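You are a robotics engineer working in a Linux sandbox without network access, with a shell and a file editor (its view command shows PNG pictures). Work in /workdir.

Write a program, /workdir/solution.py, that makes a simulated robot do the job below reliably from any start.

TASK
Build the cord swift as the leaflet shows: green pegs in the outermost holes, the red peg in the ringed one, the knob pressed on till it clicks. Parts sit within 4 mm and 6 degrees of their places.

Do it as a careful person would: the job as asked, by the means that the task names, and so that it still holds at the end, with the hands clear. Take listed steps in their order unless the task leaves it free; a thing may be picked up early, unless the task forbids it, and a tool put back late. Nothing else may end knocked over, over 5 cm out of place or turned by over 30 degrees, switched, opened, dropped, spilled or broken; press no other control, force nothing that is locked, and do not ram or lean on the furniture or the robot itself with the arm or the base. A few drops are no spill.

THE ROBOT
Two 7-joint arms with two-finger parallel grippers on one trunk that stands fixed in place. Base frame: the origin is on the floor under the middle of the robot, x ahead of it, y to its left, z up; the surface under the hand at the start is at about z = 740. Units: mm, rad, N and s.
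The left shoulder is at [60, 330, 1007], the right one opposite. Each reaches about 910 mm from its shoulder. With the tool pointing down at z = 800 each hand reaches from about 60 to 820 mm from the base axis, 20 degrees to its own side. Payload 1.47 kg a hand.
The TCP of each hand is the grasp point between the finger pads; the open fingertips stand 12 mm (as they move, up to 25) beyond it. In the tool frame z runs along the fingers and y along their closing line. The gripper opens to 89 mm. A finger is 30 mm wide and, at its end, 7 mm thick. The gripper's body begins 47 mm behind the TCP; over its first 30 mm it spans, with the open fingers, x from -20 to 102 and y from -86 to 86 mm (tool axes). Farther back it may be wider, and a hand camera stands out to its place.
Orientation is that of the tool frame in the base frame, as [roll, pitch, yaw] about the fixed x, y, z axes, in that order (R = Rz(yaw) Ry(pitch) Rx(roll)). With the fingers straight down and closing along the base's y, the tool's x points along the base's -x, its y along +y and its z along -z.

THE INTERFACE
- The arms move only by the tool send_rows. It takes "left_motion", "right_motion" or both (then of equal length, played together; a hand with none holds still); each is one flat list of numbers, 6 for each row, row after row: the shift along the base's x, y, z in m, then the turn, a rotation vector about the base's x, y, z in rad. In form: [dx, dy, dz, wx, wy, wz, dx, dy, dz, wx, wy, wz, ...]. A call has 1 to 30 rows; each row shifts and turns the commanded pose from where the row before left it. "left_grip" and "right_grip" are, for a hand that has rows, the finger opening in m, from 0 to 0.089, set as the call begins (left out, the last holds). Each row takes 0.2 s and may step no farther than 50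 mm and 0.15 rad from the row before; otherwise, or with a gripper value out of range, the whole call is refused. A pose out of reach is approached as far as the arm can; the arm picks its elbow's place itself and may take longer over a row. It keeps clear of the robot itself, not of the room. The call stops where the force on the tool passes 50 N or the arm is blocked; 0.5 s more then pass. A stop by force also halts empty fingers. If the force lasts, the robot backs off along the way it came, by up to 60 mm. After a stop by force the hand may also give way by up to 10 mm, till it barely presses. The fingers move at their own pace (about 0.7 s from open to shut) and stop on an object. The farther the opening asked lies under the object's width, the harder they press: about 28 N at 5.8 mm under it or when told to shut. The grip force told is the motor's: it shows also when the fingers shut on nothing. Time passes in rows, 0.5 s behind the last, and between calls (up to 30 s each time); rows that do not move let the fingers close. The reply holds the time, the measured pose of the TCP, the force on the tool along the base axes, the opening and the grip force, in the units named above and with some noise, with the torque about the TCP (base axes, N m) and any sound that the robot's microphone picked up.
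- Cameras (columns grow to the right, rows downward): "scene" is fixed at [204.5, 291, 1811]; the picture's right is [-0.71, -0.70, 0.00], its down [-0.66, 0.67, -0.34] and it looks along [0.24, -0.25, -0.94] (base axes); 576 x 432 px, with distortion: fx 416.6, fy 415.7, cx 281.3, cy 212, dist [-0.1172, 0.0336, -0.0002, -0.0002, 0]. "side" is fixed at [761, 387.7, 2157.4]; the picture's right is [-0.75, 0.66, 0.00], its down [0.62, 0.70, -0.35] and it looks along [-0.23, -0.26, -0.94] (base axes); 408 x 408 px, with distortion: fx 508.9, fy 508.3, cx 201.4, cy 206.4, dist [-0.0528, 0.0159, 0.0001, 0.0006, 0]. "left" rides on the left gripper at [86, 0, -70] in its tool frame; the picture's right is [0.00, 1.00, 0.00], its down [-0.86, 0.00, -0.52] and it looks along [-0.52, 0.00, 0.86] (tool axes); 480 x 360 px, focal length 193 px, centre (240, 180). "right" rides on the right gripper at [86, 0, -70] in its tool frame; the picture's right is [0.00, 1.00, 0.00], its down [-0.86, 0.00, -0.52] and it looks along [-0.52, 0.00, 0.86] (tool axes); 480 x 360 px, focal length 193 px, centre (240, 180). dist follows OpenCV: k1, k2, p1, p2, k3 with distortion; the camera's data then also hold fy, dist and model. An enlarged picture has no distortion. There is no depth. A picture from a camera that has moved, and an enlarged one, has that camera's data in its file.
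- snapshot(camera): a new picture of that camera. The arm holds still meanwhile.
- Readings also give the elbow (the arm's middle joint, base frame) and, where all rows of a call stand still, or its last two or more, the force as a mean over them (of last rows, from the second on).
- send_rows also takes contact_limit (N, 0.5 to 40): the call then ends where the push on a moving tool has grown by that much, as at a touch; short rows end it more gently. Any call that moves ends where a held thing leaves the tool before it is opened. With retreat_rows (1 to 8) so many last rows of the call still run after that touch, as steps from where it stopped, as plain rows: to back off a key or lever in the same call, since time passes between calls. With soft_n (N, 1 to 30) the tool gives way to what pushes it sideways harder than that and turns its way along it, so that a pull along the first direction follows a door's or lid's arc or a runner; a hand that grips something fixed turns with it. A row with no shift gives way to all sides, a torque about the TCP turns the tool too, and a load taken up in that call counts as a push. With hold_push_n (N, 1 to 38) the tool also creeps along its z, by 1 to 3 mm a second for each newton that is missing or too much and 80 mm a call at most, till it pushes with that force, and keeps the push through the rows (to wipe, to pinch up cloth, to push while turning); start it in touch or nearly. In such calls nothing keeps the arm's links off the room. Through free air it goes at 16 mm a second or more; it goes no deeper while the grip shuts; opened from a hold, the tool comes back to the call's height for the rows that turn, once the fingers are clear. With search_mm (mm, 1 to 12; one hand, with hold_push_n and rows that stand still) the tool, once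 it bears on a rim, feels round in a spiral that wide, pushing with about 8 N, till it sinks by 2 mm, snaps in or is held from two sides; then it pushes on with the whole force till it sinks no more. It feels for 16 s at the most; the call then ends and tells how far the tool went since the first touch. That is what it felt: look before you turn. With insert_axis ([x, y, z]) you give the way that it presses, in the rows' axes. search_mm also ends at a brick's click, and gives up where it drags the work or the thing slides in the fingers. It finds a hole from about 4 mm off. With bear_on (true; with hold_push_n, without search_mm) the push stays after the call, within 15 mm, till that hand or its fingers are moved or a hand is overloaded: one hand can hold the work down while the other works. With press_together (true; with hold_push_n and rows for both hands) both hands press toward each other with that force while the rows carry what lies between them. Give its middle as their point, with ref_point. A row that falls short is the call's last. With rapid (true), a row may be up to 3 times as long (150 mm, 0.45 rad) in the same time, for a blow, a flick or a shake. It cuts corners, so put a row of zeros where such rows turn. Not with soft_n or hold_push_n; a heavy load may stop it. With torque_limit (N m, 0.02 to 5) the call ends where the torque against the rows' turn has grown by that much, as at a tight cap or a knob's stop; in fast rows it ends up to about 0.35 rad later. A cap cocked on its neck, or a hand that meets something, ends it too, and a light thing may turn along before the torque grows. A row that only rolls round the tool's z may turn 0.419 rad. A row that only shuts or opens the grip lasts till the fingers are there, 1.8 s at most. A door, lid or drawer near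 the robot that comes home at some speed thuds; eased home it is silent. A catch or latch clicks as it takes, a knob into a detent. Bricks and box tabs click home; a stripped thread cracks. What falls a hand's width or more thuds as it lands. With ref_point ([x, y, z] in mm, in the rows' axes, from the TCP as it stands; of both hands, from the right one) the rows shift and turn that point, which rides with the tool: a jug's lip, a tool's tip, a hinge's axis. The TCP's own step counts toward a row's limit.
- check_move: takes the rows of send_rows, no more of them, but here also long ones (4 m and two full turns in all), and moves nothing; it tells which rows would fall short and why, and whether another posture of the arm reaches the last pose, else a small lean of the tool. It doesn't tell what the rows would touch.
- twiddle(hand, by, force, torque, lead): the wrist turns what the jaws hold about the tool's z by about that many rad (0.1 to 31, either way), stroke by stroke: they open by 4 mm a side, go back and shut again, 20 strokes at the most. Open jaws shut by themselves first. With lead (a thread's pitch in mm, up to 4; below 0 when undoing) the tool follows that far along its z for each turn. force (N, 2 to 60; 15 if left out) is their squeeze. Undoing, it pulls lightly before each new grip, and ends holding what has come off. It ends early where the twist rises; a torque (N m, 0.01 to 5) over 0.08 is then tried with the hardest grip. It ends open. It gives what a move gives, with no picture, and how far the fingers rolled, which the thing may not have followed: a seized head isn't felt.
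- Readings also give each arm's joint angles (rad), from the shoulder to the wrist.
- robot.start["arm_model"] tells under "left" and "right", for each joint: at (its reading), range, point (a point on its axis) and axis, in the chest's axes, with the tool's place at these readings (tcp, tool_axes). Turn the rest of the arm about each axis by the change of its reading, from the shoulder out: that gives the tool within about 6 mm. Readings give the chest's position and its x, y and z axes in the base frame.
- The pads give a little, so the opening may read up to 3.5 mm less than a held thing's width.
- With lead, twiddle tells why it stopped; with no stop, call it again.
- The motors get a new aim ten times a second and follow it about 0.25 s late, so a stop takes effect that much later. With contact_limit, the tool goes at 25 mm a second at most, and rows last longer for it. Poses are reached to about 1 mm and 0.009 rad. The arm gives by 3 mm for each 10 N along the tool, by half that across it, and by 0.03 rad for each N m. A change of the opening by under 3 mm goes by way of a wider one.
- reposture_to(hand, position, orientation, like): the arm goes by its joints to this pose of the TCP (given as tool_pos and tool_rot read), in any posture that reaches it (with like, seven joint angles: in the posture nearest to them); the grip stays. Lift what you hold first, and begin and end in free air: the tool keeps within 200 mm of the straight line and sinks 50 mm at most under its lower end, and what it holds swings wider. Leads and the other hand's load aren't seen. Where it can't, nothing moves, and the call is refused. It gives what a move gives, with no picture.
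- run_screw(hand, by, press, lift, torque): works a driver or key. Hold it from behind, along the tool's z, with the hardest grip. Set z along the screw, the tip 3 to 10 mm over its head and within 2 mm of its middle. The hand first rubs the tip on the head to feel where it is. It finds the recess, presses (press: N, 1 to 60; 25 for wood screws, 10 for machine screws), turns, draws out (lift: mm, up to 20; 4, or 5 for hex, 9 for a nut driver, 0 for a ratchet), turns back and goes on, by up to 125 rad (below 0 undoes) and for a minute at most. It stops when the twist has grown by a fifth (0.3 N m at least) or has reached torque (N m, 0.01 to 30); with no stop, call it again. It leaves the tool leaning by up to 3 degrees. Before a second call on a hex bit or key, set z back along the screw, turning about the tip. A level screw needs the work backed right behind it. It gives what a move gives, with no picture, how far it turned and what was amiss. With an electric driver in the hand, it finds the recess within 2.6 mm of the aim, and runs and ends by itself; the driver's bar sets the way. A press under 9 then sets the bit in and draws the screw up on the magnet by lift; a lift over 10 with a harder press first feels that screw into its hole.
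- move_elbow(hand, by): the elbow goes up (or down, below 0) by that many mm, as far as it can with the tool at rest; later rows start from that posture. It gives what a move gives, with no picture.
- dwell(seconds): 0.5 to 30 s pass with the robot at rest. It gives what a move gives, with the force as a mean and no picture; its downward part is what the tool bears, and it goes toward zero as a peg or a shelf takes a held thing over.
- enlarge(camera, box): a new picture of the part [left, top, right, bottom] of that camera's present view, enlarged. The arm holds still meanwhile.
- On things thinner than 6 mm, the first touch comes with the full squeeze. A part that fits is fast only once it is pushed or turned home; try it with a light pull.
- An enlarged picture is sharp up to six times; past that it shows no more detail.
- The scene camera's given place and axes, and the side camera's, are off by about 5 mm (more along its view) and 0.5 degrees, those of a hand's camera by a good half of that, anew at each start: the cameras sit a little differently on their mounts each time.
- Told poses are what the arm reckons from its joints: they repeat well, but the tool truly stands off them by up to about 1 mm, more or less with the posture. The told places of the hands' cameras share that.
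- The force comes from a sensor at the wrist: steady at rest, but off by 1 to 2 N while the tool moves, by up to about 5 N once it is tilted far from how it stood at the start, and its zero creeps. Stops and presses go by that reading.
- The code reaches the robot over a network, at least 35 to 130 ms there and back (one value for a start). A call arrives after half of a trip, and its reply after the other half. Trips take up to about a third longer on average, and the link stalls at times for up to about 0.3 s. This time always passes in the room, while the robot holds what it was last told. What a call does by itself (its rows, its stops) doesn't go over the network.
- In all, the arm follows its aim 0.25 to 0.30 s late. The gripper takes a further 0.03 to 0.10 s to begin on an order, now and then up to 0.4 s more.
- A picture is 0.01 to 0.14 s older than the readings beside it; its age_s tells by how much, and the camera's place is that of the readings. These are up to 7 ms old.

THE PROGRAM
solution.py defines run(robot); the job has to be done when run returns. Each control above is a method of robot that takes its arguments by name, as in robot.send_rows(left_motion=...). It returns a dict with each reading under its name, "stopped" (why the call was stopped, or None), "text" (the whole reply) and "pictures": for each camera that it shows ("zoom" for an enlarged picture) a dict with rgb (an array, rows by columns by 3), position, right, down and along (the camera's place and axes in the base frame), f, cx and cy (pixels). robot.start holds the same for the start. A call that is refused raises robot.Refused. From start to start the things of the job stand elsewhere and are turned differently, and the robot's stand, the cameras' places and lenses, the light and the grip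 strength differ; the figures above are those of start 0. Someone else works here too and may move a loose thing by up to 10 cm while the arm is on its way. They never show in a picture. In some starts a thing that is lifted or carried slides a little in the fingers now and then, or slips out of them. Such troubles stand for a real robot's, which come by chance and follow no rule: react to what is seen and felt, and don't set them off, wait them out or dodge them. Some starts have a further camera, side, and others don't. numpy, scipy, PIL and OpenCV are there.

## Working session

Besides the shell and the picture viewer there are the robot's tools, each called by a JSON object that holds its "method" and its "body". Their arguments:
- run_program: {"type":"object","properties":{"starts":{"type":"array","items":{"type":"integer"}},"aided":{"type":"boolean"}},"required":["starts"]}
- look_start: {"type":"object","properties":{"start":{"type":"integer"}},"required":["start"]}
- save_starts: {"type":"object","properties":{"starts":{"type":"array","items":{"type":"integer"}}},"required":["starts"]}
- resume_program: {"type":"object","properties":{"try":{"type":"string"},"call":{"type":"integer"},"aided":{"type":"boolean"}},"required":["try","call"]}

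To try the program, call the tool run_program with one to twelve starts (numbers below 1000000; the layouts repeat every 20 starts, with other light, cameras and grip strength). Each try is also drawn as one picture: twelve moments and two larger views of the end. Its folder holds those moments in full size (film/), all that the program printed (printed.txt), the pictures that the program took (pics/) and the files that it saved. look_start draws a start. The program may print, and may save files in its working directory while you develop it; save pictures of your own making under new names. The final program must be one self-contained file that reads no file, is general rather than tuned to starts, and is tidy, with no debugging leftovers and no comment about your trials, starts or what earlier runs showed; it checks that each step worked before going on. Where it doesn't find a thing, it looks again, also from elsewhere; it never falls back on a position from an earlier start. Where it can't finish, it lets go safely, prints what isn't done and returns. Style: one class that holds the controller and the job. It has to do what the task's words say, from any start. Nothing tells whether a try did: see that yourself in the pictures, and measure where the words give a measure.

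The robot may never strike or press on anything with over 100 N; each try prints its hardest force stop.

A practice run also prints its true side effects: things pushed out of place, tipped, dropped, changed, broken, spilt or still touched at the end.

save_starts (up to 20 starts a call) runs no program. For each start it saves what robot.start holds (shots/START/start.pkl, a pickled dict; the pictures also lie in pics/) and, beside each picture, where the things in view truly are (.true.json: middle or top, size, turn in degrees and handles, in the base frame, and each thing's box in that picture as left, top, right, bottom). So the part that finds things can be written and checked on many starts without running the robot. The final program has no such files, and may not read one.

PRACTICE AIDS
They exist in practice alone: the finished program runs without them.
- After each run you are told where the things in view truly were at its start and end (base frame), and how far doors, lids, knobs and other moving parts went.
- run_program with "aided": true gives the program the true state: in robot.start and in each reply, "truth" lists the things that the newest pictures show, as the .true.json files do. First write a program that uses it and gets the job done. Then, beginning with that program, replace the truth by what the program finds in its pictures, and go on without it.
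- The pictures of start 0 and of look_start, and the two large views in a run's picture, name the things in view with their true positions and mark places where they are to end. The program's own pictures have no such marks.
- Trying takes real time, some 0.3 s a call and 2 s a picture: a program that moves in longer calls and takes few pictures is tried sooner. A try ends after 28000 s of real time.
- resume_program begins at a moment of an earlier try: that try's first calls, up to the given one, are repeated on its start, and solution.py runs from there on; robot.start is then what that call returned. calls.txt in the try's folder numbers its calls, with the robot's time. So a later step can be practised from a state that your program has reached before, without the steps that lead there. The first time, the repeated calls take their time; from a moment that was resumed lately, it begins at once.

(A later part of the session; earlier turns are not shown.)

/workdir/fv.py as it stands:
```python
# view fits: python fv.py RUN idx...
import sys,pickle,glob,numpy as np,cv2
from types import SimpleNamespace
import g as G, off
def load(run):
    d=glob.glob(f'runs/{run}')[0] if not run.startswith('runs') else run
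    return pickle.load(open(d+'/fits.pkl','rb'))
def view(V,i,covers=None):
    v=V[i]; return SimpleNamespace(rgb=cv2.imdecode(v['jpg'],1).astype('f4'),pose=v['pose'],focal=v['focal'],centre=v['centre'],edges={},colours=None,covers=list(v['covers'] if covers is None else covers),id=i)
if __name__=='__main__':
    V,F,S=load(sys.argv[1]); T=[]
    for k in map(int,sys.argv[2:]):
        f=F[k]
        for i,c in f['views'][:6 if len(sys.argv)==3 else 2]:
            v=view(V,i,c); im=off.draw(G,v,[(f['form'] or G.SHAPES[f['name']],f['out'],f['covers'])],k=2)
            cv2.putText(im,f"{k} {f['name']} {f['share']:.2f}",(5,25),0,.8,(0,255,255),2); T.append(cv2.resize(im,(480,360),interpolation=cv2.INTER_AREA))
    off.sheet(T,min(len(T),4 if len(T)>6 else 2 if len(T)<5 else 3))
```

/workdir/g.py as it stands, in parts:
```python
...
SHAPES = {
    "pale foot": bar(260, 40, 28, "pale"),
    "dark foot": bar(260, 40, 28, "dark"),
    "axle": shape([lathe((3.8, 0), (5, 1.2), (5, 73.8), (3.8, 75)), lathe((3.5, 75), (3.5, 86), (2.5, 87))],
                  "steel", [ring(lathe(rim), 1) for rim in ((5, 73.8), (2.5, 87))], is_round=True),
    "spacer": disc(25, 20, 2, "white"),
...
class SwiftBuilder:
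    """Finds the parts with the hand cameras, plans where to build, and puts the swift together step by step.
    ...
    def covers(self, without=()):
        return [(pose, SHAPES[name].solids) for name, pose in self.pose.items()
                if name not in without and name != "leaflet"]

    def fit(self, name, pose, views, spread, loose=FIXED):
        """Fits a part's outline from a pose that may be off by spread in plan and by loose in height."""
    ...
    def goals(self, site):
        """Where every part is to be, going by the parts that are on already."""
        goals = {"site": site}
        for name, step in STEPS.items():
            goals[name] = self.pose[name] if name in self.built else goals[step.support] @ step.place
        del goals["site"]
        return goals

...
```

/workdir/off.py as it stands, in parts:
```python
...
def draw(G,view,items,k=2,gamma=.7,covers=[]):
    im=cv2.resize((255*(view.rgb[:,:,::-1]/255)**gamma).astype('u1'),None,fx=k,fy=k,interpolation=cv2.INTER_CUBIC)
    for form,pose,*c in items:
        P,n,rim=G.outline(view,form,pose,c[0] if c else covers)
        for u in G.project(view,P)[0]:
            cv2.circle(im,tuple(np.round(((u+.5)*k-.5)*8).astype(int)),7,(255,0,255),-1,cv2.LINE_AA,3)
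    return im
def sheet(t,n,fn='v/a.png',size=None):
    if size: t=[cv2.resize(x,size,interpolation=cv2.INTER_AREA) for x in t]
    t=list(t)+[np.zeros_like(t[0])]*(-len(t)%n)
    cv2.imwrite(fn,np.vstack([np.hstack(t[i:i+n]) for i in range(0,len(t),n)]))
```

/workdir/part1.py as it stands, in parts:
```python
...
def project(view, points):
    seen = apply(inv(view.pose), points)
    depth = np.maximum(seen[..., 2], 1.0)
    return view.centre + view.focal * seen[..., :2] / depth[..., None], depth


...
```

{"method": "run_program", "body": {"starts": [201,202,203,204,208,210,213,214], "aided": true}}

```text
start 201: the program ran to its end; ended at 1026 s after 755 calls; force stops 0; side effects: none; picture: runs/024_start201/film.png
truly, at the start (base frame, mm): pale swift foot middle [706.0, -16.0, 754.0], turned -176.0 degrees; dark swift foot middle [598.0, 224.0, 754.0], turned 6.0 degrees; white spacer middle [746.0, 125.0, 750.0], turned 178.0 degrees; pale swift arm middle [720.0, 392.0, 750.0], turned -22.0 degrees; dark swift arm middle [655.0, -146.0, 750.0], turned -10.0 degrees; long green peg middle [484.0, -255.0, 803.0], turned -107.0 degrees; long green peg middle [530.0, -269.0, 803.0], turned -107.0 degrees; long green peg middle [622.0, -298.0, 803.0], turned -107.0 degrees; long green peg middle [668.0, -312.0, 803.0], turned -107.0 degrees; short red peg middle [576.0, -283.0, 778.0], turned -107.0 degrees; brass collar middle [522.0, 146.0, 745.0], turned -67.0 degrees; steel axle middle [714.0, -326.0, 792.0], turned -107.0 degrees; yellow ball knob middle [627.0, 53.0, 754.0], turned -49.0 degrees; peg block middle [599.0, -291.0, 754.0], turned -17.0 degrees
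truly, at the end (base frame, mm): pale swift foot middle [595.0, -89.0, 754.0], turned 120.0 degrees; dark swift foot middle [595.0, -89.0, 754.0], turned 30.0 degrees; white spacer middle [596.0, -89.0, 778.0], turned 80.0 degrees; pale swift arm middle [597.0, -88.0, 798.0], turned -61.0 degrees; dark swift arm middle [597.0, -88.0, 798.0], turned 29.0 degrees; long green peg middle [673.0, -228.0, 849.0], turned -179.0 degrees; long green peg middle [520.0, 52.0, 849.0], turned -133.0 degrees; long green peg middle [737.0, -11.0, 849.0], turned -140.0 degrees; long green peg middle [456.0, -164.0, 849.0], turned -104.0 degrees; short red peg middle [667.0, -49.0, 824.0], turned -95.0 degrees; brass collar middle [597.0, -88.0, 813.0], turned 7.0 degrees; steel axle middle [596.0, -88.0, 787.0], turned 109.0 degrees; yellow ball knob middle [598.0, -87.0, 833.0], turned -60.0 degrees; peg block middle [599.0, -290.0, 754.0], turned -17.0 degrees
Trouble: the axle has slipped (injected)
Trouble: the spacer has slipped (injected)
Trouble: the green peg 1 has slipped (injected)
Trouble: the red peg has slipped (injected)
The swift is built.

start 202: the program ran to its end; ended at 1429 s after 972 calls; force stops 0; side effects: none; picture: runs/024_start202/film.png
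truly, at the start (base frame, mm): pale swift foot middle [651.0, 76.0, 754.0], turned -82.0 degrees; dark swift foot middle [651.0, 543.0, 754.0], turned -1.0 degrees; white spacer middle [612.0, 348.0, 750.0], turned -174.0 degrees; pale swift arm middle [656.0, 452.0, 750.0], turned 10.0 degrees; dark swift arm middle [749.0, 60.0, 750.0], turned -89.0 degrees; long green peg middle [490.0, -205.0, 803.0], turned -109.0 degrees; long green peg middle [536.0, -220.0, 803.0], turned -109.0 degrees; long green peg middle [627.0, -251.0, 803.0], turned -109.0 degrees; long green peg middle [672.0, -266.0, 803.0], turned -109.0 degrees; short red peg middle [581.0, -235.0, 778.0], turned -109.0 degrees; brass collar middle [619.0, -116.0, 745.0], turned -100.0 degrees; steel axle middle [718.0, -281.0, 792.0], turned -109.0 degrees; yellow ball knob middle [552.0, -10.0, 754.0], turned 12.0 degrees; peg block middle [604.0, -243.0, 754.0], turned -19.0 degrees
truly, at the end (base frame, mm): pale swift foot middle [556.0, 58.0, 754.0], turned -44.0 degrees; dark swift foot middle [557.0, 58.0, 754.0], turned 46.0 degrees; white spacer middle [558.0, 58.0, 778.0], turned -132.0 degrees; pale swift arm middle [558.0, 58.0, 798.0], turned -43.0 degrees; dark swift arm middle [558.0, 58.0, 798.0], turned 47.0 degrees; long green peg middle [490.0, -205.0, 803.0], turned -109.0 degrees; long green peg middle [536.0, -220.0, 803.0], turned -109.0 degrees; long green peg middle [627.0, -251.0, 803.0], turned -109.0 degrees; long green peg middle [672.0, -266.0, 803.0], turned -109.0 degrees; short red peg middle [581.0, -235.0, 778.0], turned -109.0 degrees; brass collar middle [559.0, 58.0, 813.0], turned -66.0 degrees; steel axle middle [558.0, 58.0, 787.0], turned 169.0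 degrees; yellow ball knob middle [547.0, -23.0, 756.0], turned 57.0 degrees; peg block middle [604.0, -243.0, 754.0], turned -19.0 degrees
Trouble: the fingers did not get hold of the knob
Trouble: the axle has slipped (injected)
Trouble: the knob has slipped (injected)
Trouble: there is no free place for the knob
Trouble: the knob does not go into its place
Trouble: there is no free place for the knob
Trouble: there is no free place for the knob
Trouble: there is no free place for the knob
Trouble: there is no free place for the knob
Trouble: there is no free place for the knob
Trouble: the knob does not go into its place
Trouble: there is no free place for the knob
Trouble: there is no free place for the knob
Trouble: there is no free place for the knob
Not put on: knob, green peg 1, green peg 2, green peg 3, green peg 4, red peg.

start 203: the program ran to its end; ended at 2073 s after 1541 calls; force stops 0; side effects: none; picture: runs/024_start203/film.png
truly, at the start (base frame, mm): pale swift foot middle [652.0, 164.0, 754.0], turned 3.0 degrees; dark swift foot middle [657.0, 269.0, 754.0], turned -3.0 degrees; white spacer middle [487.0, 69.0, 750.0], turned -28.0 degrees; pale swift arm middle [705.0, 440.0, 750.0], turned -177.0 degrees; dark swift arm middle [678.0, -163.0, 750.0], turned -4.0 degrees; long green peg middle [506.0, -243.0, 803.0], turned -89.0 degrees; long green peg middle [554.0, -242.0, 803.0], turned -89.0 degrees; long green peg middle [650.0, -241.0, 803.0], turned -89.0 degrees; long green peg middle [698.0, -241.0, 803.0], turned -89.0 degrees; short red peg middle [602.0, -242.0, 778.0], turned -89.0 degrees; brass collar middle [796.0, 52.0, 745.0], turned -25.0 degrees; steel axle middle [746.0, -240.0, 792.0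], turned -89.0 degrees; yellow ball knob middle [533.0, -383.0, 754.0], turned -172.0 degrees; peg block middle [626.0, -241.0, 754.0], turned 1.0 degrees
truly, at the end (base frame, mm): pale swift foot middle [575.0, 28.0, 754.0], turned 45.0 degrees; dark swift foot middle [575.0, 28.0, 754.0], turned -45.0 degrees; white spacer middle [575.0, 28.0, 778.0], turned 3.0 degrees; pale swift arm middle [575.0, 28.0, 798.0], turned -136.0 degrees; dark swift arm middle [576.0, 28.0, 798.0], turned 135.0 degrees; long green peg middle [689.0, 140.0, 849.0], turned 22.0 degrees; long green peg middle [461.0, -84.0, 849.0], turned -5.0 degrees; long green peg middle [609.0, -93.0, 747.0], turned 45.0 degrees; long green peg middle [688.0, -86.0, 849.0], turned -68.0 degrees; short red peg middle [519.0, 85.0, 824.0], turned 17.0 degrees; brass collar middle [575.0, 28.0, 813.0], turned -68.0 degrees; steel axle middle [575.0, 28.0, 787.0], turned 45.0 degrees; yellow ball knob middle [575.0, 28.0, 833.0], turned -68.0 degrees; peg block middle [626.0, -241.0, 754.0], turned 1.0 degrees
Trouble: the axle has slipped (injected)
Trouble: the spacer has slipped (injected)
Trouble: the knob has slipped (injected)
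Trouble: the green peg 2 is not where it was
Trouble: the green peg 2 has slipped (injected)
Trouble: the green peg 3 has slipped (injected)
Trouble: there is no free place for the green peg 3
Trouble: there is no free place for the green peg 3
Trouble: there is no free place for the green peg 3
Trouble: there is no free place for the green peg 3
Trouble: there is no free place for the green peg 3
Trouble: there is no free place for the green peg 3
Trouble: there is no free place for the green peg 3
Trouble: there is no free place for the green peg 3
Trouble: there is no free place for the green peg 3
Trouble: there is no free place for the green peg 3
Trouble: there is no free place for the green peg 3
Trouble: the red peg has slipped (injected)
Not put on: green peg 3.

start 204: the program ran to its end; ended at 714 s after 617 calls; force stops 0; side effects: none; picture: runs/024_start204/film.png
truly, at the start (base frame, mm): pale swift foot middle [512.0, 41.0, 754.0], turned -88.0 degrees; dark swift foot middle [477.0, 271.0, 754.0], turned -4.0 degrees; white spacer middle [328.0, 19.0, 750.0], turned -178.0 degrees; pale swift arm middle [488.0, 422.0, 750.0], turned 171.0 degrees; dark swift arm middle [420.0, 41.0, 750.0], turned -80.0 degrees; long green peg middle [429.0, -265.0, 803.0], turned -107.0 degrees; long green peg middle [475.0, -279.0, 803.0], turned -107.0 degrees; long green peg middle [567.0, -307.0, 803.0], turned -107.0 degrees; long green peg middle [613.0, -322.0, 803.0], turned -107.0 degrees; short red peg middle [521.0, -293.0, 778.0], turned -107.0 degrees; brass collar middle [502.0, 340.0, 745.0], turned 60.0 degrees; steel axle middle [659.0, -336.0, 792.0], turned -107.0 degrees; yellow ball knob middle [621.0, -49.0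, 754.0], turned 0.0 degrees; peg block middle [544.0, -300.0, 754.0], turned -17.0 degrees; cord swift leaflet middle [792.0, 69.0, 873.0], turned -83.0 degrees
truly, at the end (base frame, mm): pale swift foot middle [467.0, -30.0, 754.0], turned -60.0 degrees; dark swift foot middle [467.0, -30.0, 754.0], turned 30.0 degrees; white spacer middle [328.0, 19.0, 750.0], turned -178.0 degrees; pale swift arm middle [488.0, 422.0, 750.0], turned 171.0 degrees; dark swift arm middle [687.0, 470.0, 750.0], turned -15.0 degrees; long green peg middle [429.0, -265.0, 803.0], turned -107.0 degrees; long green peg middle [475.0, -279.0, 803.0], turned -107.0 degrees; long green peg middle [567.0, -307.0, 803.0], turned -107.0 degrees; long green peg middle [613.0, -322.0, 803.0], turned -107.0 degrees; short red peg middle [521.0, -293.0, 778.0], turned -107.0 degrees; brass collar middle [502.0, 340.0, 745.0], turned 60.0 degrees; steel axle middle [589.0, -224.0, 784.0], turned -81.0 degrees; yellow ball knob middle [621.0, -49.0, 754.0], turned 0.0 degrees; peg block middle [544.0, -300.0, 754.0], turned -17.0 degrees
Trouble: the axle has slipped (injected)
Trouble: the axle was not found
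Trouble: the axle was not found
Trouble: the axle was not found
Trouble: the axle was not found
Not put on: axle, spacer, pale arm, dark arm, collar, knob, green peg 1, green peg 2, green peg 3, green peg 4, red peg.

start 208: the program ran to its end; ended at 773 s after 560 calls; force stops 0; side effects: none; picture: runs/024_start208/film.png
truly, at the start (base frame, mm): pale swift foot middle [668.0, 14.0, 754.0], turned 54.0 degrees; dark swift foot middle [710.0, 278.0, 754.0], turned 4.0 degrees; white spacer middle [513.0, 239.0, 750.0], turned -50.0 degrees; pale swift arm middle [732.0, 417.0, 750.0], turned 15.0 degrees; dark swift arm middle [634.0, -226.0, 750.0], turned 0.0 degrees; long green peg middle [489.0, -289.0, 803.0], turned -90.0 degrees; long green peg middle [537.0, -290.0, 803.0], turned -90.0 degrees; long green peg middle [633.0, -290.0, 803.0], turned -90.0 degrees; long green peg middle [681.0, -290.0, 803.0], turned -90.0 degrees; short red peg middle [585.0, -290.0, 778.0], turned -90.0 degrees; brass collar middle [656.0, 178.0, 745.0], turned -156.0 degrees; steel axle middle [729.0, -290.0, 792.0], turned -90.0 degrees; yellow ball knob middle [816.0, -45.0, 754.0], turned -151.0 degrees; peg block middle [609.0, -290.0, 754.0], turned 0.0 degrees
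truly, at the end (base frame, mm): pale swift foot middle [576.0, -33.0, 754.0], turned -45.0 degrees; dark swift foot middle [577.0, -33.0, 754.0], turned 45.0 degrees; white spacer middle [576.0, -33.0, 778.0], turned -109.0 degrees; pale swift arm middle [577.0, -33.0, 798.0], turned -45.0 degrees; dark swift arm middle [577.0, -33.0, 798.0], turned 44.0 degrees; long green peg middle [689.0, -146.0, 849.0], turned -70.0 degrees; long green peg middle [464.0, 81.0, 849.0], turned -41.0 degrees; long green peg middle [691.0, 79.0, 849.0], turned -147.0 degrees; long green peg middle [462.0, -145.0, 849.0], turned -59.0 degrees; short red peg middle [634.0, 23.0, 824.0], turned -73.0 degrees; brass collar middle [576.0, -33.0, 813.0], turned -115.0 degrees; steel axle middle [576.0, -33.0, 787.0], turned -75.0 degrees; yellow ball knob middle [576.0, -33.0, 833.0], turned -147.0 degrees; peg block middle [608.0, -290.0, 754.0], turned 0.0 degrees
Trouble: the spacer has slipped (injected)
Trouble: the knob has slipped (injected)
Trouble: the red peg has slipped (injected)
The swift is built.

start 210: the program ran to its end; ended at 778 s after 594 calls; force stops 0; side effects: none; picture: runs/024_start210/film.png
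truly, at the start (base frame, mm): pale swift foot middle [486.0, 182.0, 754.0], turned 177.0 degrees; dark swift foot middle [518.0, 303.0, 754.0], turned -14.0 degrees; white spacer middle [312.0, 264.0, 750.0], turned -74.0 degrees; pale swift arm middle [487.0, 495.0, 750.0], turned 141.0 degrees; dark swift arm middle [569.0, -23.0, 750.0], turned -127.0 degrees; long green peg middle [285.0, -238.0, 803.0], turned -87.0 degrees; long green peg middle [333.0, -235.0, 803.0], turned -87.0 degrees; long green peg middle [429.0, -231.0, 803.0], turned -87.0 degrees; long green peg middle [477.0, -229.0, 803.0], turned -87.0 degrees; short red peg middle [381.0, -233.0, 778.0], turned -87.0 degrees; brass collar middle [379.0, -113.0, 745.0], turned -122.0 degrees; steel axle middle [525.0, -226.0, 792.0], turned -87.0 degrees; yellow ball knob middle [423.0, -351.0, 754.0], turned 145.0 degrees; peg block middle [405.0, -232.0, 754.0], turned 3.0 degrees
truly, at the end (base frame, mm): pale swift foot middle [376.0, 40.0, 754.0], turned -135.0 degrees; dark swift foot middle [376.0, 40.0, 754.0], turned -45.0 degrees; white spacer middle [377.0, 40.0, 778.0], turned -104.0 degrees; pale swift arm middle [377.0, 40.0, 798.0], turned -135.0 degrees; dark swift arm middle [377.0, 40.0, 798.0], turned -45.0 degrees; long green peg middle [490.0, 154.0, 849.0], turned -37.0 degrees; long green peg middle [264.0, -74.0, 849.0], turned -35.0 degrees; long green peg middle [489.0, -74.0, 849.0], turned -51.0 degrees; long green peg middle [265.0, 154.0, 849.0], turned 5.0 degrees; short red peg middle [433.0, -17.0, 824.0], turned -33.0 degrees; brass collar middle [377.0, 40.0, 813.0], turned -78.0 degrees; yellow ball knob middle [377.0, 40.0, 833.0], turned 153.0 degrees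; peg block middle [405.0, -232.0, 754.0], turned 3.0 degrees; battery charger middle [587.0, -670.0, 1103.0], turned -90.0 degrees; battery pack middle [600.0, -670.0, 1148.0], turned -90.0 degrees
Trouble: the green peg 4 has slipped (injected)
Trouble: the red peg has slipped (injected)
Trouble: there is no free place for the red peg
The swift is built.

start 213: the program ran to its end; ended at 1194 s after 1007 calls; force stops 0; side effects: none; picture: runs/024_start213/film.png
truly, at the start (base frame, mm): pale swift foot middle [514.0, 204.0, 754.0], turned 93.0 degrees; dark swift foot middle [400.0, 237.0, 754.0], turned -88.0 degrees; white spacer middle [592.0, 195.0, 750.0], turned -148.0 degrees; pale swift arm middle [571.0, 453.0, 750.0], turned -13.0 degrees; dark swift arm middle [565.0, -140.0, 750.0], turned -5.0 degrees; long green peg middle [556.0, -248.0, 803.0], turned -88.0 degrees; long green peg middle [604.0, -246.0, 803.0], turned -88.0 degrees; long green peg middle [700.0, -244.0, 803.0], turned -88.0 degrees; long green peg middle [748.0, -243.0, 803.0], turned -88.0 degrees; short red peg middle [652.0, -245.0, 778.0], turned -88.0 degrees; brass collar middle [717.0, 213.0, 745.0], turned -122.0 degrees; steel axle middle [796.0, -241.0, 792.0], turned -88.0 degrees; yellow ball knob middle [467.0, -30.0, 754.0], turned 128.0 degrees; peg block middle [676.0, -244.0, 754.0], turned 2.0 degrees
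truly, at the end (base frame, mm): pale swift foot middle [517.0, 56.0, 754.0], turned -165.0 degrees; dark swift foot middle [517.0, 56.0, 754.0], turned -75.0 degrees; white spacer middle [518.0, 56.0, 778.0], turned 153.0 degrees; pale swift arm middle [518.0, 56.0, 798.0], turned 14.0 degrees; dark swift arm middle [518.0, 56.0, 798.0], turned -76.0 degrees; long green peg middle [673.0, 95.0, 849.0], turned -119.0 degrees; long green peg middle [362.0, 16.0, 849.0], turned -69.0 degrees; long green peg middle [557.0, -100.0, 849.0], turned -65.0 degrees; long green peg middle [748.0, -243.0, 803.0], turned -88.0 degrees; short red peg middle [652.0, -245.0, 778.0], turned -88.0 degrees; brass collar middle [517.0, 56.0, 813.0], turned -155.0 degrees; yellow ball knob middle [518.0, 56.0, 833.0], turned 68.0 degrees
Trouble: the knob has slipped (injected)
Trouble: the green peg 1 has slipped (injected)
Trouble: the green peg 2 has slipped (injected)
Trouble: the green peg 3 has slipped (injected)
Trouble: the knob was not found
Trouble: the knob was not found
Trouble: the knob was not found
Trouble: the knob was not found
Not put on: knob, green peg 3, green peg 4, red peg.

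start 214: the program ran to its end; ended at 1010 s after 732 calls; force stops 0; side effects: none; picture: runs/024_start214/film.png
truly, at the start (base frame, mm): pale swift foot middle [582.0, 16.0, 754.0], turned -39.0 degrees; dark swift foot middle [542.0, 312.0, 754.0], turned 0.0 degrees; white spacer middle [412.0, 75.0, 750.0], turned 165.0 degrees; pale swift arm middle [497.0, 454.0, 750.0], turned -7.0 degrees; dark swift arm middle [485.0, -134.0, 750.0], turned 2.0 degrees; long green peg middle [484.0, -233.0, 803.0], turned -85.0 degrees; long green peg middle [531.0, -229.0, 803.0], turned -85.0 degrees; long green peg middle [627.0, -220.0, 803.0], turned -85.0 degrees; long green peg middle [675.0, -216.0, 803.0], turned -85.0 degrees; short red peg middle [579.0, -225.0, 778.0], turned -85.0 degrees; brass collar middle [520.0, 234.0, 745.0], turned 62.0 degrees; steel axle middle [723.0, -212.0, 792.0], turned -85.0 degrees; yellow ball knob middle [490.0, -354.0, 754.0], turned -170.0 degrees; peg block middle [603.0, -222.0, 754.0], turned 5.0 degrees
truly, at the end (base frame, mm): pale swift foot middle [448.0, 62.0, 754.0], turned 30.0 degrees; dark swift foot middle [449.0, 62.0, 754.0], turned -60.0 degrees; white spacer middle [449.0, 62.0, 778.0], turned 139.0 degrees; pale swift arm middle [449.0, 62.0, 798.0], turned 31.0 degrees; dark swift arm middle [449.0, 62.0, 798.0], turned -58.0 degrees; long green peg middle [586.0, 145.0, 849.0], turned -41.0 degrees; long green peg middle [313.0, -21.0, 849.0], turned -142.0 degrees; long green peg middle [533.0, -74.0, 849.0], turned -57.0 degrees; long green peg middle [365.0, 198.0, 849.0], turned 6.0 degrees; short red peg middle [491.0, -6.0, 824.0], turned 176.0 degrees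; brass collar middle [449.0, 62.0, 813.0], turned 124.0 degrees; steel axle middle [449.0, 62.0, 787.0], turned -50.0 degrees; yellow ball knob middle [449.0, 62.0, 833.0], turned 117.0 degrees; peg block middle [602.0, -222.0, 754.0], turned 6.0 degrees
Trouble: the collar has slipped (injected)
Trouble: the knob has slipped (injected)
Trouble: the green peg 2 has slipped (injected)
Trouble: the green peg 4 has slipped (injected)
Trouble: the right arm did not get where it was sent
Trouble: the red peg has slipped (injected)
The swift is built.
```

```bash
cd /workdir; for s in runs/024_*; do echo $s $(grep -h ^END $s/log.txt) $(grep -ci "leant\|BUG" $s/log.txt); done; grep -h "presence knob" runs/024_*/log.txt | awk '{printf "%s/%s ",$3,$4}'; echo; grep -h "presence red" runs/024_*/log.txt | awk '{printf "%s/%s ",$4,$5}'; echo; grep -h -B3 "knob pressed" runs/024_*/log.txt | grep -v "fit#" | sed "s/{.contact_limit.: \([0-9.]*\)}/L\1/; s/.*F=/F=/; s/  */ /g" | cut -c1-100 | head -40
```

```text
runs/024_start201 END 13 1545 172 1026.5 wallgap 185 MB 771 0
runs/024_start202 END 7 2064 339 1428.8 wallgap 246 MB 517 0
runs/024_start203 END 12 3085 574 2072.7 wallgap 226 MB 612 0
runs/024_start204 END 2 1107 189 713.5 wallgap 209 MB 771 0
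runs/024_start208 END 13 1190 130 773.0 wallgap 230 MB 458 0
runs/024_start210 END 13 1193 116 778.3 wallgap 267 MB 458 0
runs/024_start213 END 9 1792 222 1193.8 wallgap 278 MB 548 0
runs/024_start214 END 13 1493 156 1010.4 wallgap 187 MB 472 0
0.54/193 0.77/829 0.58/193 0.79/829 0.62/193 1.0/829 1.0/829 0.92/829 0.86/829 0.88/829 0.92/829 0.88/829 0.89/829 0.93/829 0.84/829 0.91/829 0.91/829 0.91/829 0.8/829 0.54/193 0.63/829 0.58/193 0.7/829 0.75/193 0.54/193 0.62/829 0.6/193 0.7/829 0.58/193 0.65/829 0.5/193 0.55/829 0.69/829 0.6/193 0.71/829 0.62/193 0.66/193 0.69/193 0.7/193 0.62/193 0.62/193 0.75/193 0.67/193 1.0/829 0.9/193 0.75/193 0.5/193 0.89/829 0.42/193 0.83/829 0.6/193 0.9/829 0.75/193 0.9/829 0.58/193 0.6/829 0.55/193 0.56/829 0.58/193 0.53/829 0.0/829 0.56/829 0.52/829 0.0/829 0.0/829 0.0/829 0.61/829 0.63/829 0.62/829 0.0/829 1.0/829 0.67/193 0.75/193 0.67/193 0.67/193 0.68/193 
0.88/829 0.57/193 0.71/829 1.0/800 0.55/193 0.7/829 0.97/765 0.37/193 0.68/829 0.68/829 0.85/829 0.91/193 0.87/800 0.67/193 
F=[ 0.1 0.3 -0.2] w=31.6 L3.5 e=[ 0.08 -0.44 13.1 ] STOP row 3 
 TEXT 394 ['heard: snap']
F=[-1.9 -0.1 2.8] w=31.6 {'hold_push_n': 4, 'insert_axis': [0, 0, -1]} e=[ 0. -1.6 -9.8] STOP None 
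 knob pressed True 'heard: snap' [-0.22 -1.14 -0.1 ]
--
F=[-0.1 -0.3 1.4] w=31.6 L3.5 e=[ 0.04 0.15 16.83] STOP row 3 
F=[ 0.2 -0.2 4.1] w=31.6 {'hold_push_n': 4, 'insert_axis': [0, 0, -1]} e=[ 0.8 0.5 -0.3] 
F=[0. 0.1 1.5] w=31.6 L3.5 e=[ 0.74 0.15 16.83] STOP row 3 
 knob pressed False '' [ 0.74 0.15 13.83]
--
F=[-0.2 0.1 1.5] w=31.6 L3.5 e=[-0.2 0.82 17.74] STOP row 3 
F=[ 0.1 -0.3 3. ] w=31.6 {'hold_push_n': 4, 'insert_axis': [0, 0, -1]} e=[ 0.5 -0.2 -0.1] 
F=[-0.1 -0.1 1.2] w=31.6 L3.5 e=[ 0.5 0.92 17.84] STOP row 3 
 knob pressed False '' [ 0.5 0.92 14.84]
--
F=[0. 0.2 0.7] w=31.6 L3.5 e=[ 0.61 0.3 17.75] STOP row 3 
F=[ 0.3 -0.3 3.3] w=31.6 {'hold_push_n': 4, 'insert_axis': [0, 0, -1]} e=[ 0.4 0. -0.2] 
F=[-0.1 -0.1 1.7] w=31.6 L3.5 e=[ 1.41 0.3 17.65] STOP row 3 
 knob pressed False '' [ 1.41 0.3 14.65]
--
F=[-0.6 -0.3 1.4] w=31.6 L3.5 e=[ 0.23 0.58 18.27] STOP row 3 
F=[ 0.1 -0.3 4.3] w=31.6 {'hold_push_n': 4, 'insert_axis': [0, 0, -1]} e=[ 0.9 -0.9 -0.3] 
F=[0.1 0.4 0.9] w=31.6 L3.5 e=[ 1.13 -0.42 18.17] STOP row 3 
 knob pressed False '' [ 1.13 -0.42 15.17]
--
F=[-0.3 -0.4 1.1] w=31.6 L3.5 e=[ 0.93 0.21 17.88] STOP row 3 
F=[-0.6 -0.1 3.3] w=31.6 {'hold_push_n': 4, 'insert_axis': [0, 0, -1]} e=[ 0. -0.5 -0.1] 
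F=[0. 0. 1.7] w=31.6 L3.5 e=[ 1.13 -0.19 17.88] STOP row 3 
 knob pressed False '' [ 1.13 -0.19 14.88]
--
F=[-0.4 -0.1 1.4] w=31.6 L3.5 e=[ 0.94 0.44 18.28] STOP row 3 
F=[-0.1 -0.1 3.3] w=31.6 {'hold_push_n': 4, 'insert_axis': [0, 0, -1]} e=[ 0.3 -0.5 -0.1] 
F=[-0.5 -0.6 1.3] w=31.6 L3.5 e=[ 1.44 0.44 18.38] STOP row 3 
 knob pressed False '' [ 1.44 0.44 15.38]
--
F=[ 0.2 -0.1 -0.2] w=31.6 L3.5 e=[ 0.78 0.25 -0.14] 
 TEXT 485 ['heard: snap']
F=[ 0.6 -0.3 0.6] w=31.6 L3.5 e=[0.48 0.45 2.46] STOP row 4 
 knob pressed True 'heard: snap' [ 0.48 0.45 -0.54]
--
```

```bash
cd /workdir && grep -v "fit#" runs/024_start213/log.txt | awk '/TAKE green peg 3/{f=1} f' | head -32 | cut -c1-150; echo; grep -v "fit#" runs/024_start204/log.txt | awk '/INJECT/{f=1} f' | head -36 | cut -c1-150
```

```text
TAKE green peg 3 #504 t=684.8 r p=[ 369.7 -315.4 1110.3] F=[ 0.3 -0.4 -0.4] w=88.8 cost 0.1 tilt -0.00 yaw 0.03 open 27 at [  0.   0. 105.]
    truth long green peg [700.0, -244.0, 803.0] -88.0 0 [748.0, 858.0]
   #512 t=696.6 r p=[ 699.6 -243.   852.7] F=[ 0.1 -0.3 -0.1] w=13.9  e=[0.  0.  0.1]  
LEAVE green peg 3 #512 ('dark arm', 14)
    truth long green peg [558.0, -100.0, 903.0] -65.0 0 [848.0, 958.0]
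   #518 t=705.2 r p=[557.6 -98.4 925.4] F=[ 0.3  0.  -0.5] w=13.9 {'contact_limit': 3.5} e=[ 0.8  -0.11  0.72]  
   #521 t=708.5 r p=[556.5 -98.3 914.1] F=[ 0.  -0.3 -0.4] w=13.9  e=[-0.1  0.1 -0.2]  
   #522 t=710.1 r p=[557.2 -98.3 902.9] F=[ 0.  -0.4 -0.1] w=13.9 {'contact_limit': 2.5} e=[ 0.4  -0.01  0.22]  
INJECT drop green peg 3 #523 t=711.3 r p=[557.  -98.3 902.9] F=[ 0.2 -0.3 -0.2] w=13.9
TROUBLE RuntimeError('the green peg 3 has slipped (injected)') #525
SURVEY #527
    presence knob 0.58 193
    presence knob 0.53 829
    presence green peg 1 0.95 193
    presence green peg 2 0.96 193
SEARCH knob #571 snap 7
    hunt [520.0, 52.0, 829.0] 105 0.31
    hunt [507.0, 99.0, 792.0] 102 0.32
    presence knob 0.0 829
    hunt [504.0, 102.0, 783.0] 89 0.2
    hunt [504.0, 99.0, 790.0] 140 0.22
    presence knob 0.56 829
    hunt [512.0, 98.0, 794.0] 46 0.08
    hunt [511.0, 107.0, 793.0] 138 0.09
    presence knob 0.52 829
    hunt [551.0, -234.0, 755.0] 119 0.07
    truth yellow ball knob [518.0, 56.0, 833.0] 68.0 1 [819.0, 847.0]
  NOTFOUND knob
SEARCH green peg 3 #649 snap 8
    hunt [553.0, -101.0, 823.0] 7 0.43
    hunt [558.0, -101.0, 823.0] 4 0.54
    presence green peg 3 0.91 505

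INJECT drop axle #108 t=184.0 r p=[ 587.6 -225.   954.5] F=[ 0.3  0.3 -0.4] w=9.9
    TEXT 109 ['heard: thud']
TROUBLE RuntimeError('the axle has slipped (injected)') #110
SURVEY #111
SEARCH axle #129 snap 1
    hunt [926.0, 433.0, 788.0] 42 0.24
    hunt [937.0, 444.0, 779.0] 131 0.36
    presence axle 0.08 290
    hunt [786.0, -146.0, 846.0] 25 0.25
    hunt [785.0, -142.0, 850.0] 26 0.35
    presence axle 0.34 290
    hunt [286.0, -287.0, 748.0] 85 0.26
    hunt [286.0, -298.0, 748.0] 95 0.2
    presence axle 0.49 829
    hunt [288.0, 56.0, 751.0] 81 0.22
    hunt [284.0, 66.0, 745.0] 90 0.16
    presence axle 0.44 829
    truth steel axle [589.0, -224.0, 784.0] -81.0 0 [740.0, 827.0]
  NOTFOUND axle
  missing ['axle']
TROUBLE RuntimeError('the axle was not found') #233
SURVEY #233
SEARCH axle #251 snap 3
    hunt [811.0, -150.0, 875.0] 29 0.26
    hunt [808.0, -144.0, 879.0] 28 0.39
    presence axle 0.45 290
    hunt [286.0, -292.0, 748.0] 86 0.29
    hunt [284.0, -309.0, 746.0] 91 0.27
    presence axle 0.37 829
    hunt [929.0, -283.0, 788.0] 51 0.24
    hunt [923.0, -269.0, 800.0] 53 0.32
    presence axle 0.31 290
    hunt [938.0, -285.0, 773.0] 50 0.3
    hunt [942.0, -286.0, 768.0] 51 0.47
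    presence axle 0.18 290
    truth steel axle [589.0, -224.0, 784.0] -81.0 0 [740.0, 827.0]
```

```bash
cd /workdir && python q5.py 024_start204 1
```

```text
1 axle 2.1 ([926, 433, 788], 42, 0.24) ([786, -146, 846], 25, 0.25) close ([943, 449, 772], 47, 0.28) truth [([589.0, -224.0, 784.0], 0)]
```

View /workdir/v/a.png

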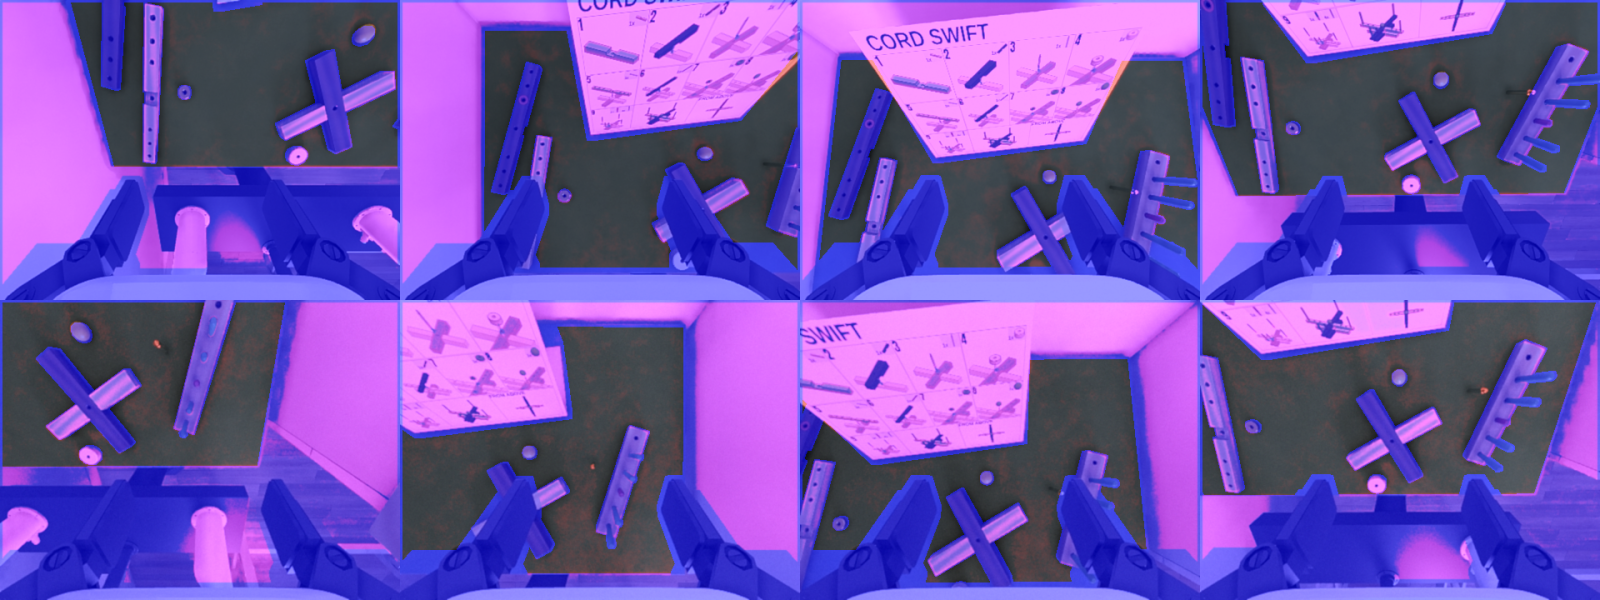

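```bash
cd /workdir && cat > q10.py <<'E'
# crops of survey views round a point: python q10.py RUN SNAP x y z [half]
import fv,sys,numpy as np,off,cv2,g as G
V,F,S=fv.load(sys.argv[1]); s=S[int(sys.argv[2])]; P=np.array([list(map(float,sys.argv[3:6]))]); h=int(sys.argv[6]) if len(sys.argv)>6 else 40; T=[]
for i in s['views']:
    v=fv.view(V,i); u=G.project(v,P)[0][0]
    if (u>0).all() and (u<(480,360)).all(): T.append(cv2.resize(cv2.getRectSubPix(v.rgb.astype('u1'),(2*h,3*h//2),tuple(u))[:,:,::-1],(360,270),interpolation=cv2.INTER_CUBIC))
off.sheet(T,4,size=(360,270))
E
python q10.py 024_start204 1 589 -224 784
```

```text
(no output)
```

View /workdir/v/a.png

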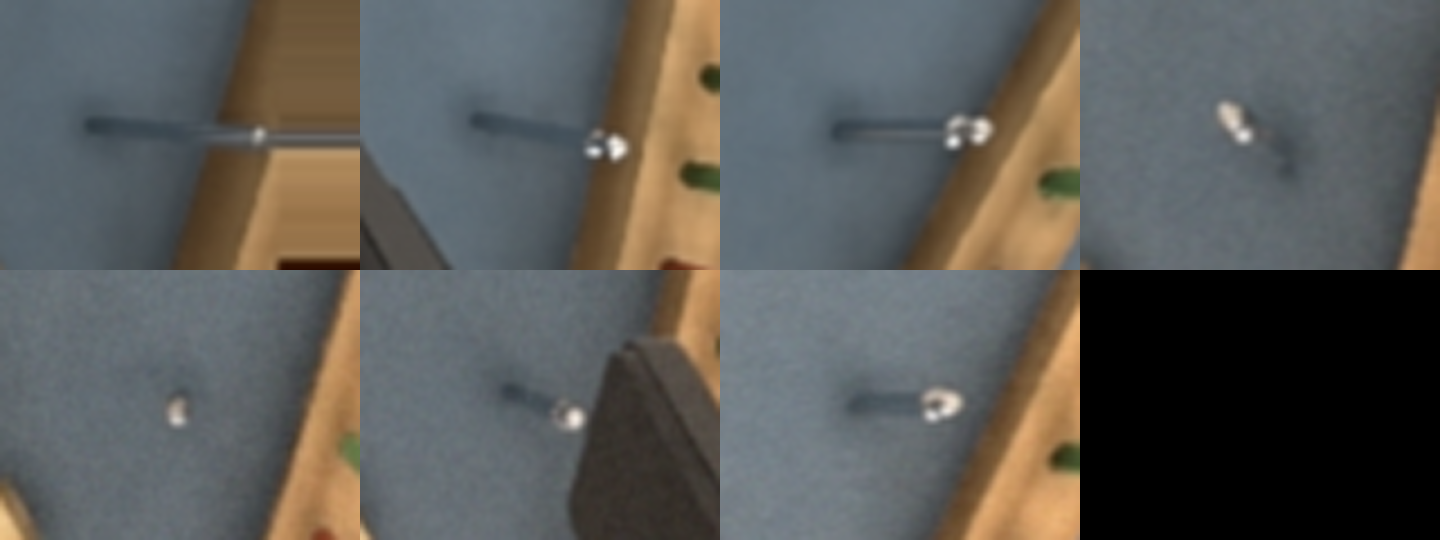

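```bash
cd /workdir && cat > q11.py <<'E'
import fv,sys,numpy as np,off,cv2,g as G
from g import *
V,F,S=fv.load('024_start213'); s=S[7]; T=[]
b=SwiftBuilder(SimpleNamespace(start={})); b.pose=dict(s['pose']); b.built=s['built']; P=b.goals(s['site'])['knob']
for i in range(s['view']-8,s['view']):
    v=fv.view(V,i); Q,q=b.fit('knob',P,[v],1,1); im=off.draw(G,v,[(SHAPES['knob'],Q,b.covers(['knob']))],k=1)
    im=cv2.resize(im[90:270,120:360],(360,270)); cv2.putText(im,f'{q:.2f}',(5,25),0,.8,(0,255,255),2); T.append(im)
off.sheet(T,4,size=(360,270))
E
python q11.py
```

```text
(no output)
```

View /workdir/v/a.png

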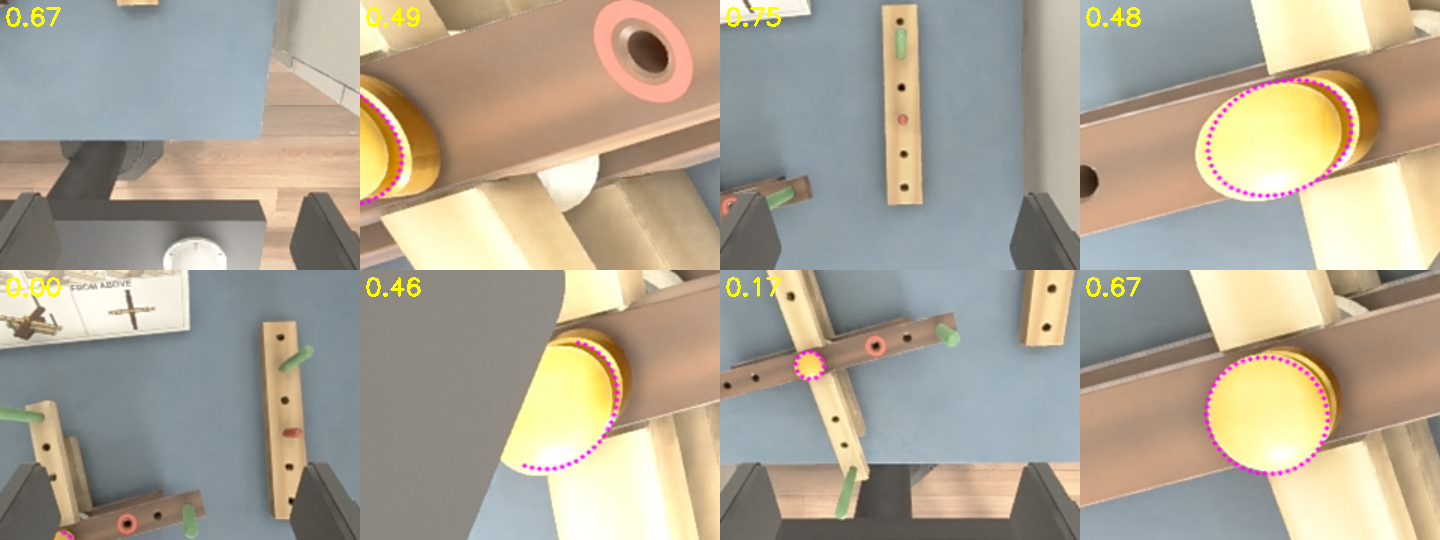

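```bash
cd /workdir && for f in runs/02[34]*/log.txt; do awk '/LEAVE knob.*dark arm/{f=1} f&&/TAKE|SURVEY/{print last; f=0} /knob q=/{last=$3}' $f; done | tr '\n' ' '; echo; python - <<'E'
import fv,off,cv2,numpy as np
T=[]
for run,tag in (('024_start203','green peg 3'),('024_start202','knob'),('024_start210','red peg')):
    V,F,S=fv.load(run); s=[s for s in S if s['tag']==tag][0]
    c=[cv2.imdecode(V[i]['jpg'],1)[:,:,::-1].copy() for i in range(s['view'],min(len(V),s['view']+16)) if V[i]['focal']>200]
    T+=[c[i] for i in (3,4,6,7)]
off.sheet(T,4,size=(360,270))
E
grep -v "fit#" runs/024_start202/log.txt | grep -B6 "did not get hold" | cut -c1-170;  grep -v "fit#" runs/024_start214/log.txt | grep -B8 "did not get where" | cut -c1-190; grep "FOUND red\|truth short red" runs/024_start210/log.txt | head -8
```

```text
q=0.88 q=0.80 q=0.90 q=0.98 q=0.46 q=0.62 q=0.39 q=0.50 q=0.55 q=0.52 q=0.86 q=0.96 q=0.59 q=0.66 q=0.97 q=0.54 q=1.00 q=0.90 q=0.69 q=0.67 q=0.95 q=0.55 
SURVEY #19
  missing []
TAKE knob #37 t=52.8 l p=[ 369.9  314.5 1110.2] F=[-0.3  0.1  0.2] w=88.8 cost 5.0 tilt 0.00 yaw -0.54 open 45 at [ 0.  0. 27.]
    truth yellow ball knob [552.0, -10.0, 754.0] 12.0 0 [740.0, 767.0]
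   #44 t=90.3 l p=[552.5 -10.2 767.3] F=[0.3 0.3 0. ] w=0.0  e=[-0.1 -0.1  0.1]  
TROUBLE RuntimeError('the fingers did not get hold of the knob') #45
    presence green peg 4 0.96 457
  FOUND green peg 4 [ 675.14 -213.73  803.11] [ 0.   -0.02  1.  ] 1
  missing []
TAKE green peg 4 #530 t=740.5 r p=[ 369.7 -315.7 1109.8] F=[-0.2  0.  -0.8] w=88.3 cost 2.3 tilt 0.32 yaw 1.19 open 27 at [ -0.  -1. 108.]
    truth long green peg [675.0, -215.0, 803.0] -67.0 0 [748.0, 858.0]
   #537 t=757.4 r p=[ 674.4 -217.   856.6] F=[-0.3  0.  -1. ] w=14.0  e=[ 0.  -0.1  0. ]  
LEAVE green peg 4 #537 ('dark arm', 14)
   #540 t=765.3 r p=[ 382.5  192.3 1040.1] F=[ 10.4 -14.1  -2.4] w=14.0  e=[13.09 -7.33 -1.6 ] STOP None 
TROUBLE RuntimeError('the right arm did not get where it was sent') #540
    truth short red peg [381.0, -233.0, 778.0] -87.0 0 [748.0, 808.0]
    truth short red peg [435.0, -18.0, 878.0] -37.0 0 [848.0, 908.0]
    truth short red peg [434.0, -16.0, 824.0] -33.0 0 [794.0, 854.0]
  FOUND red peg [395.52  45.11 747.  ] [-0.7   0.71  0.  ] 90
    truth short red peg [434.0, -16.0, 824.0] -33.0 0 [794.0, 854.0]
  FOUND red peg [433.82 -16.29 824.89] [0.   0.02 1.  ] 1
    truth short red peg [434.0, -16.0, 824.0] -33.0 0 [794.0, 854.0]
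    truth short red peg [433.0, -17.0, 824.0] -33.0 0 [794.0, 854.0]
```

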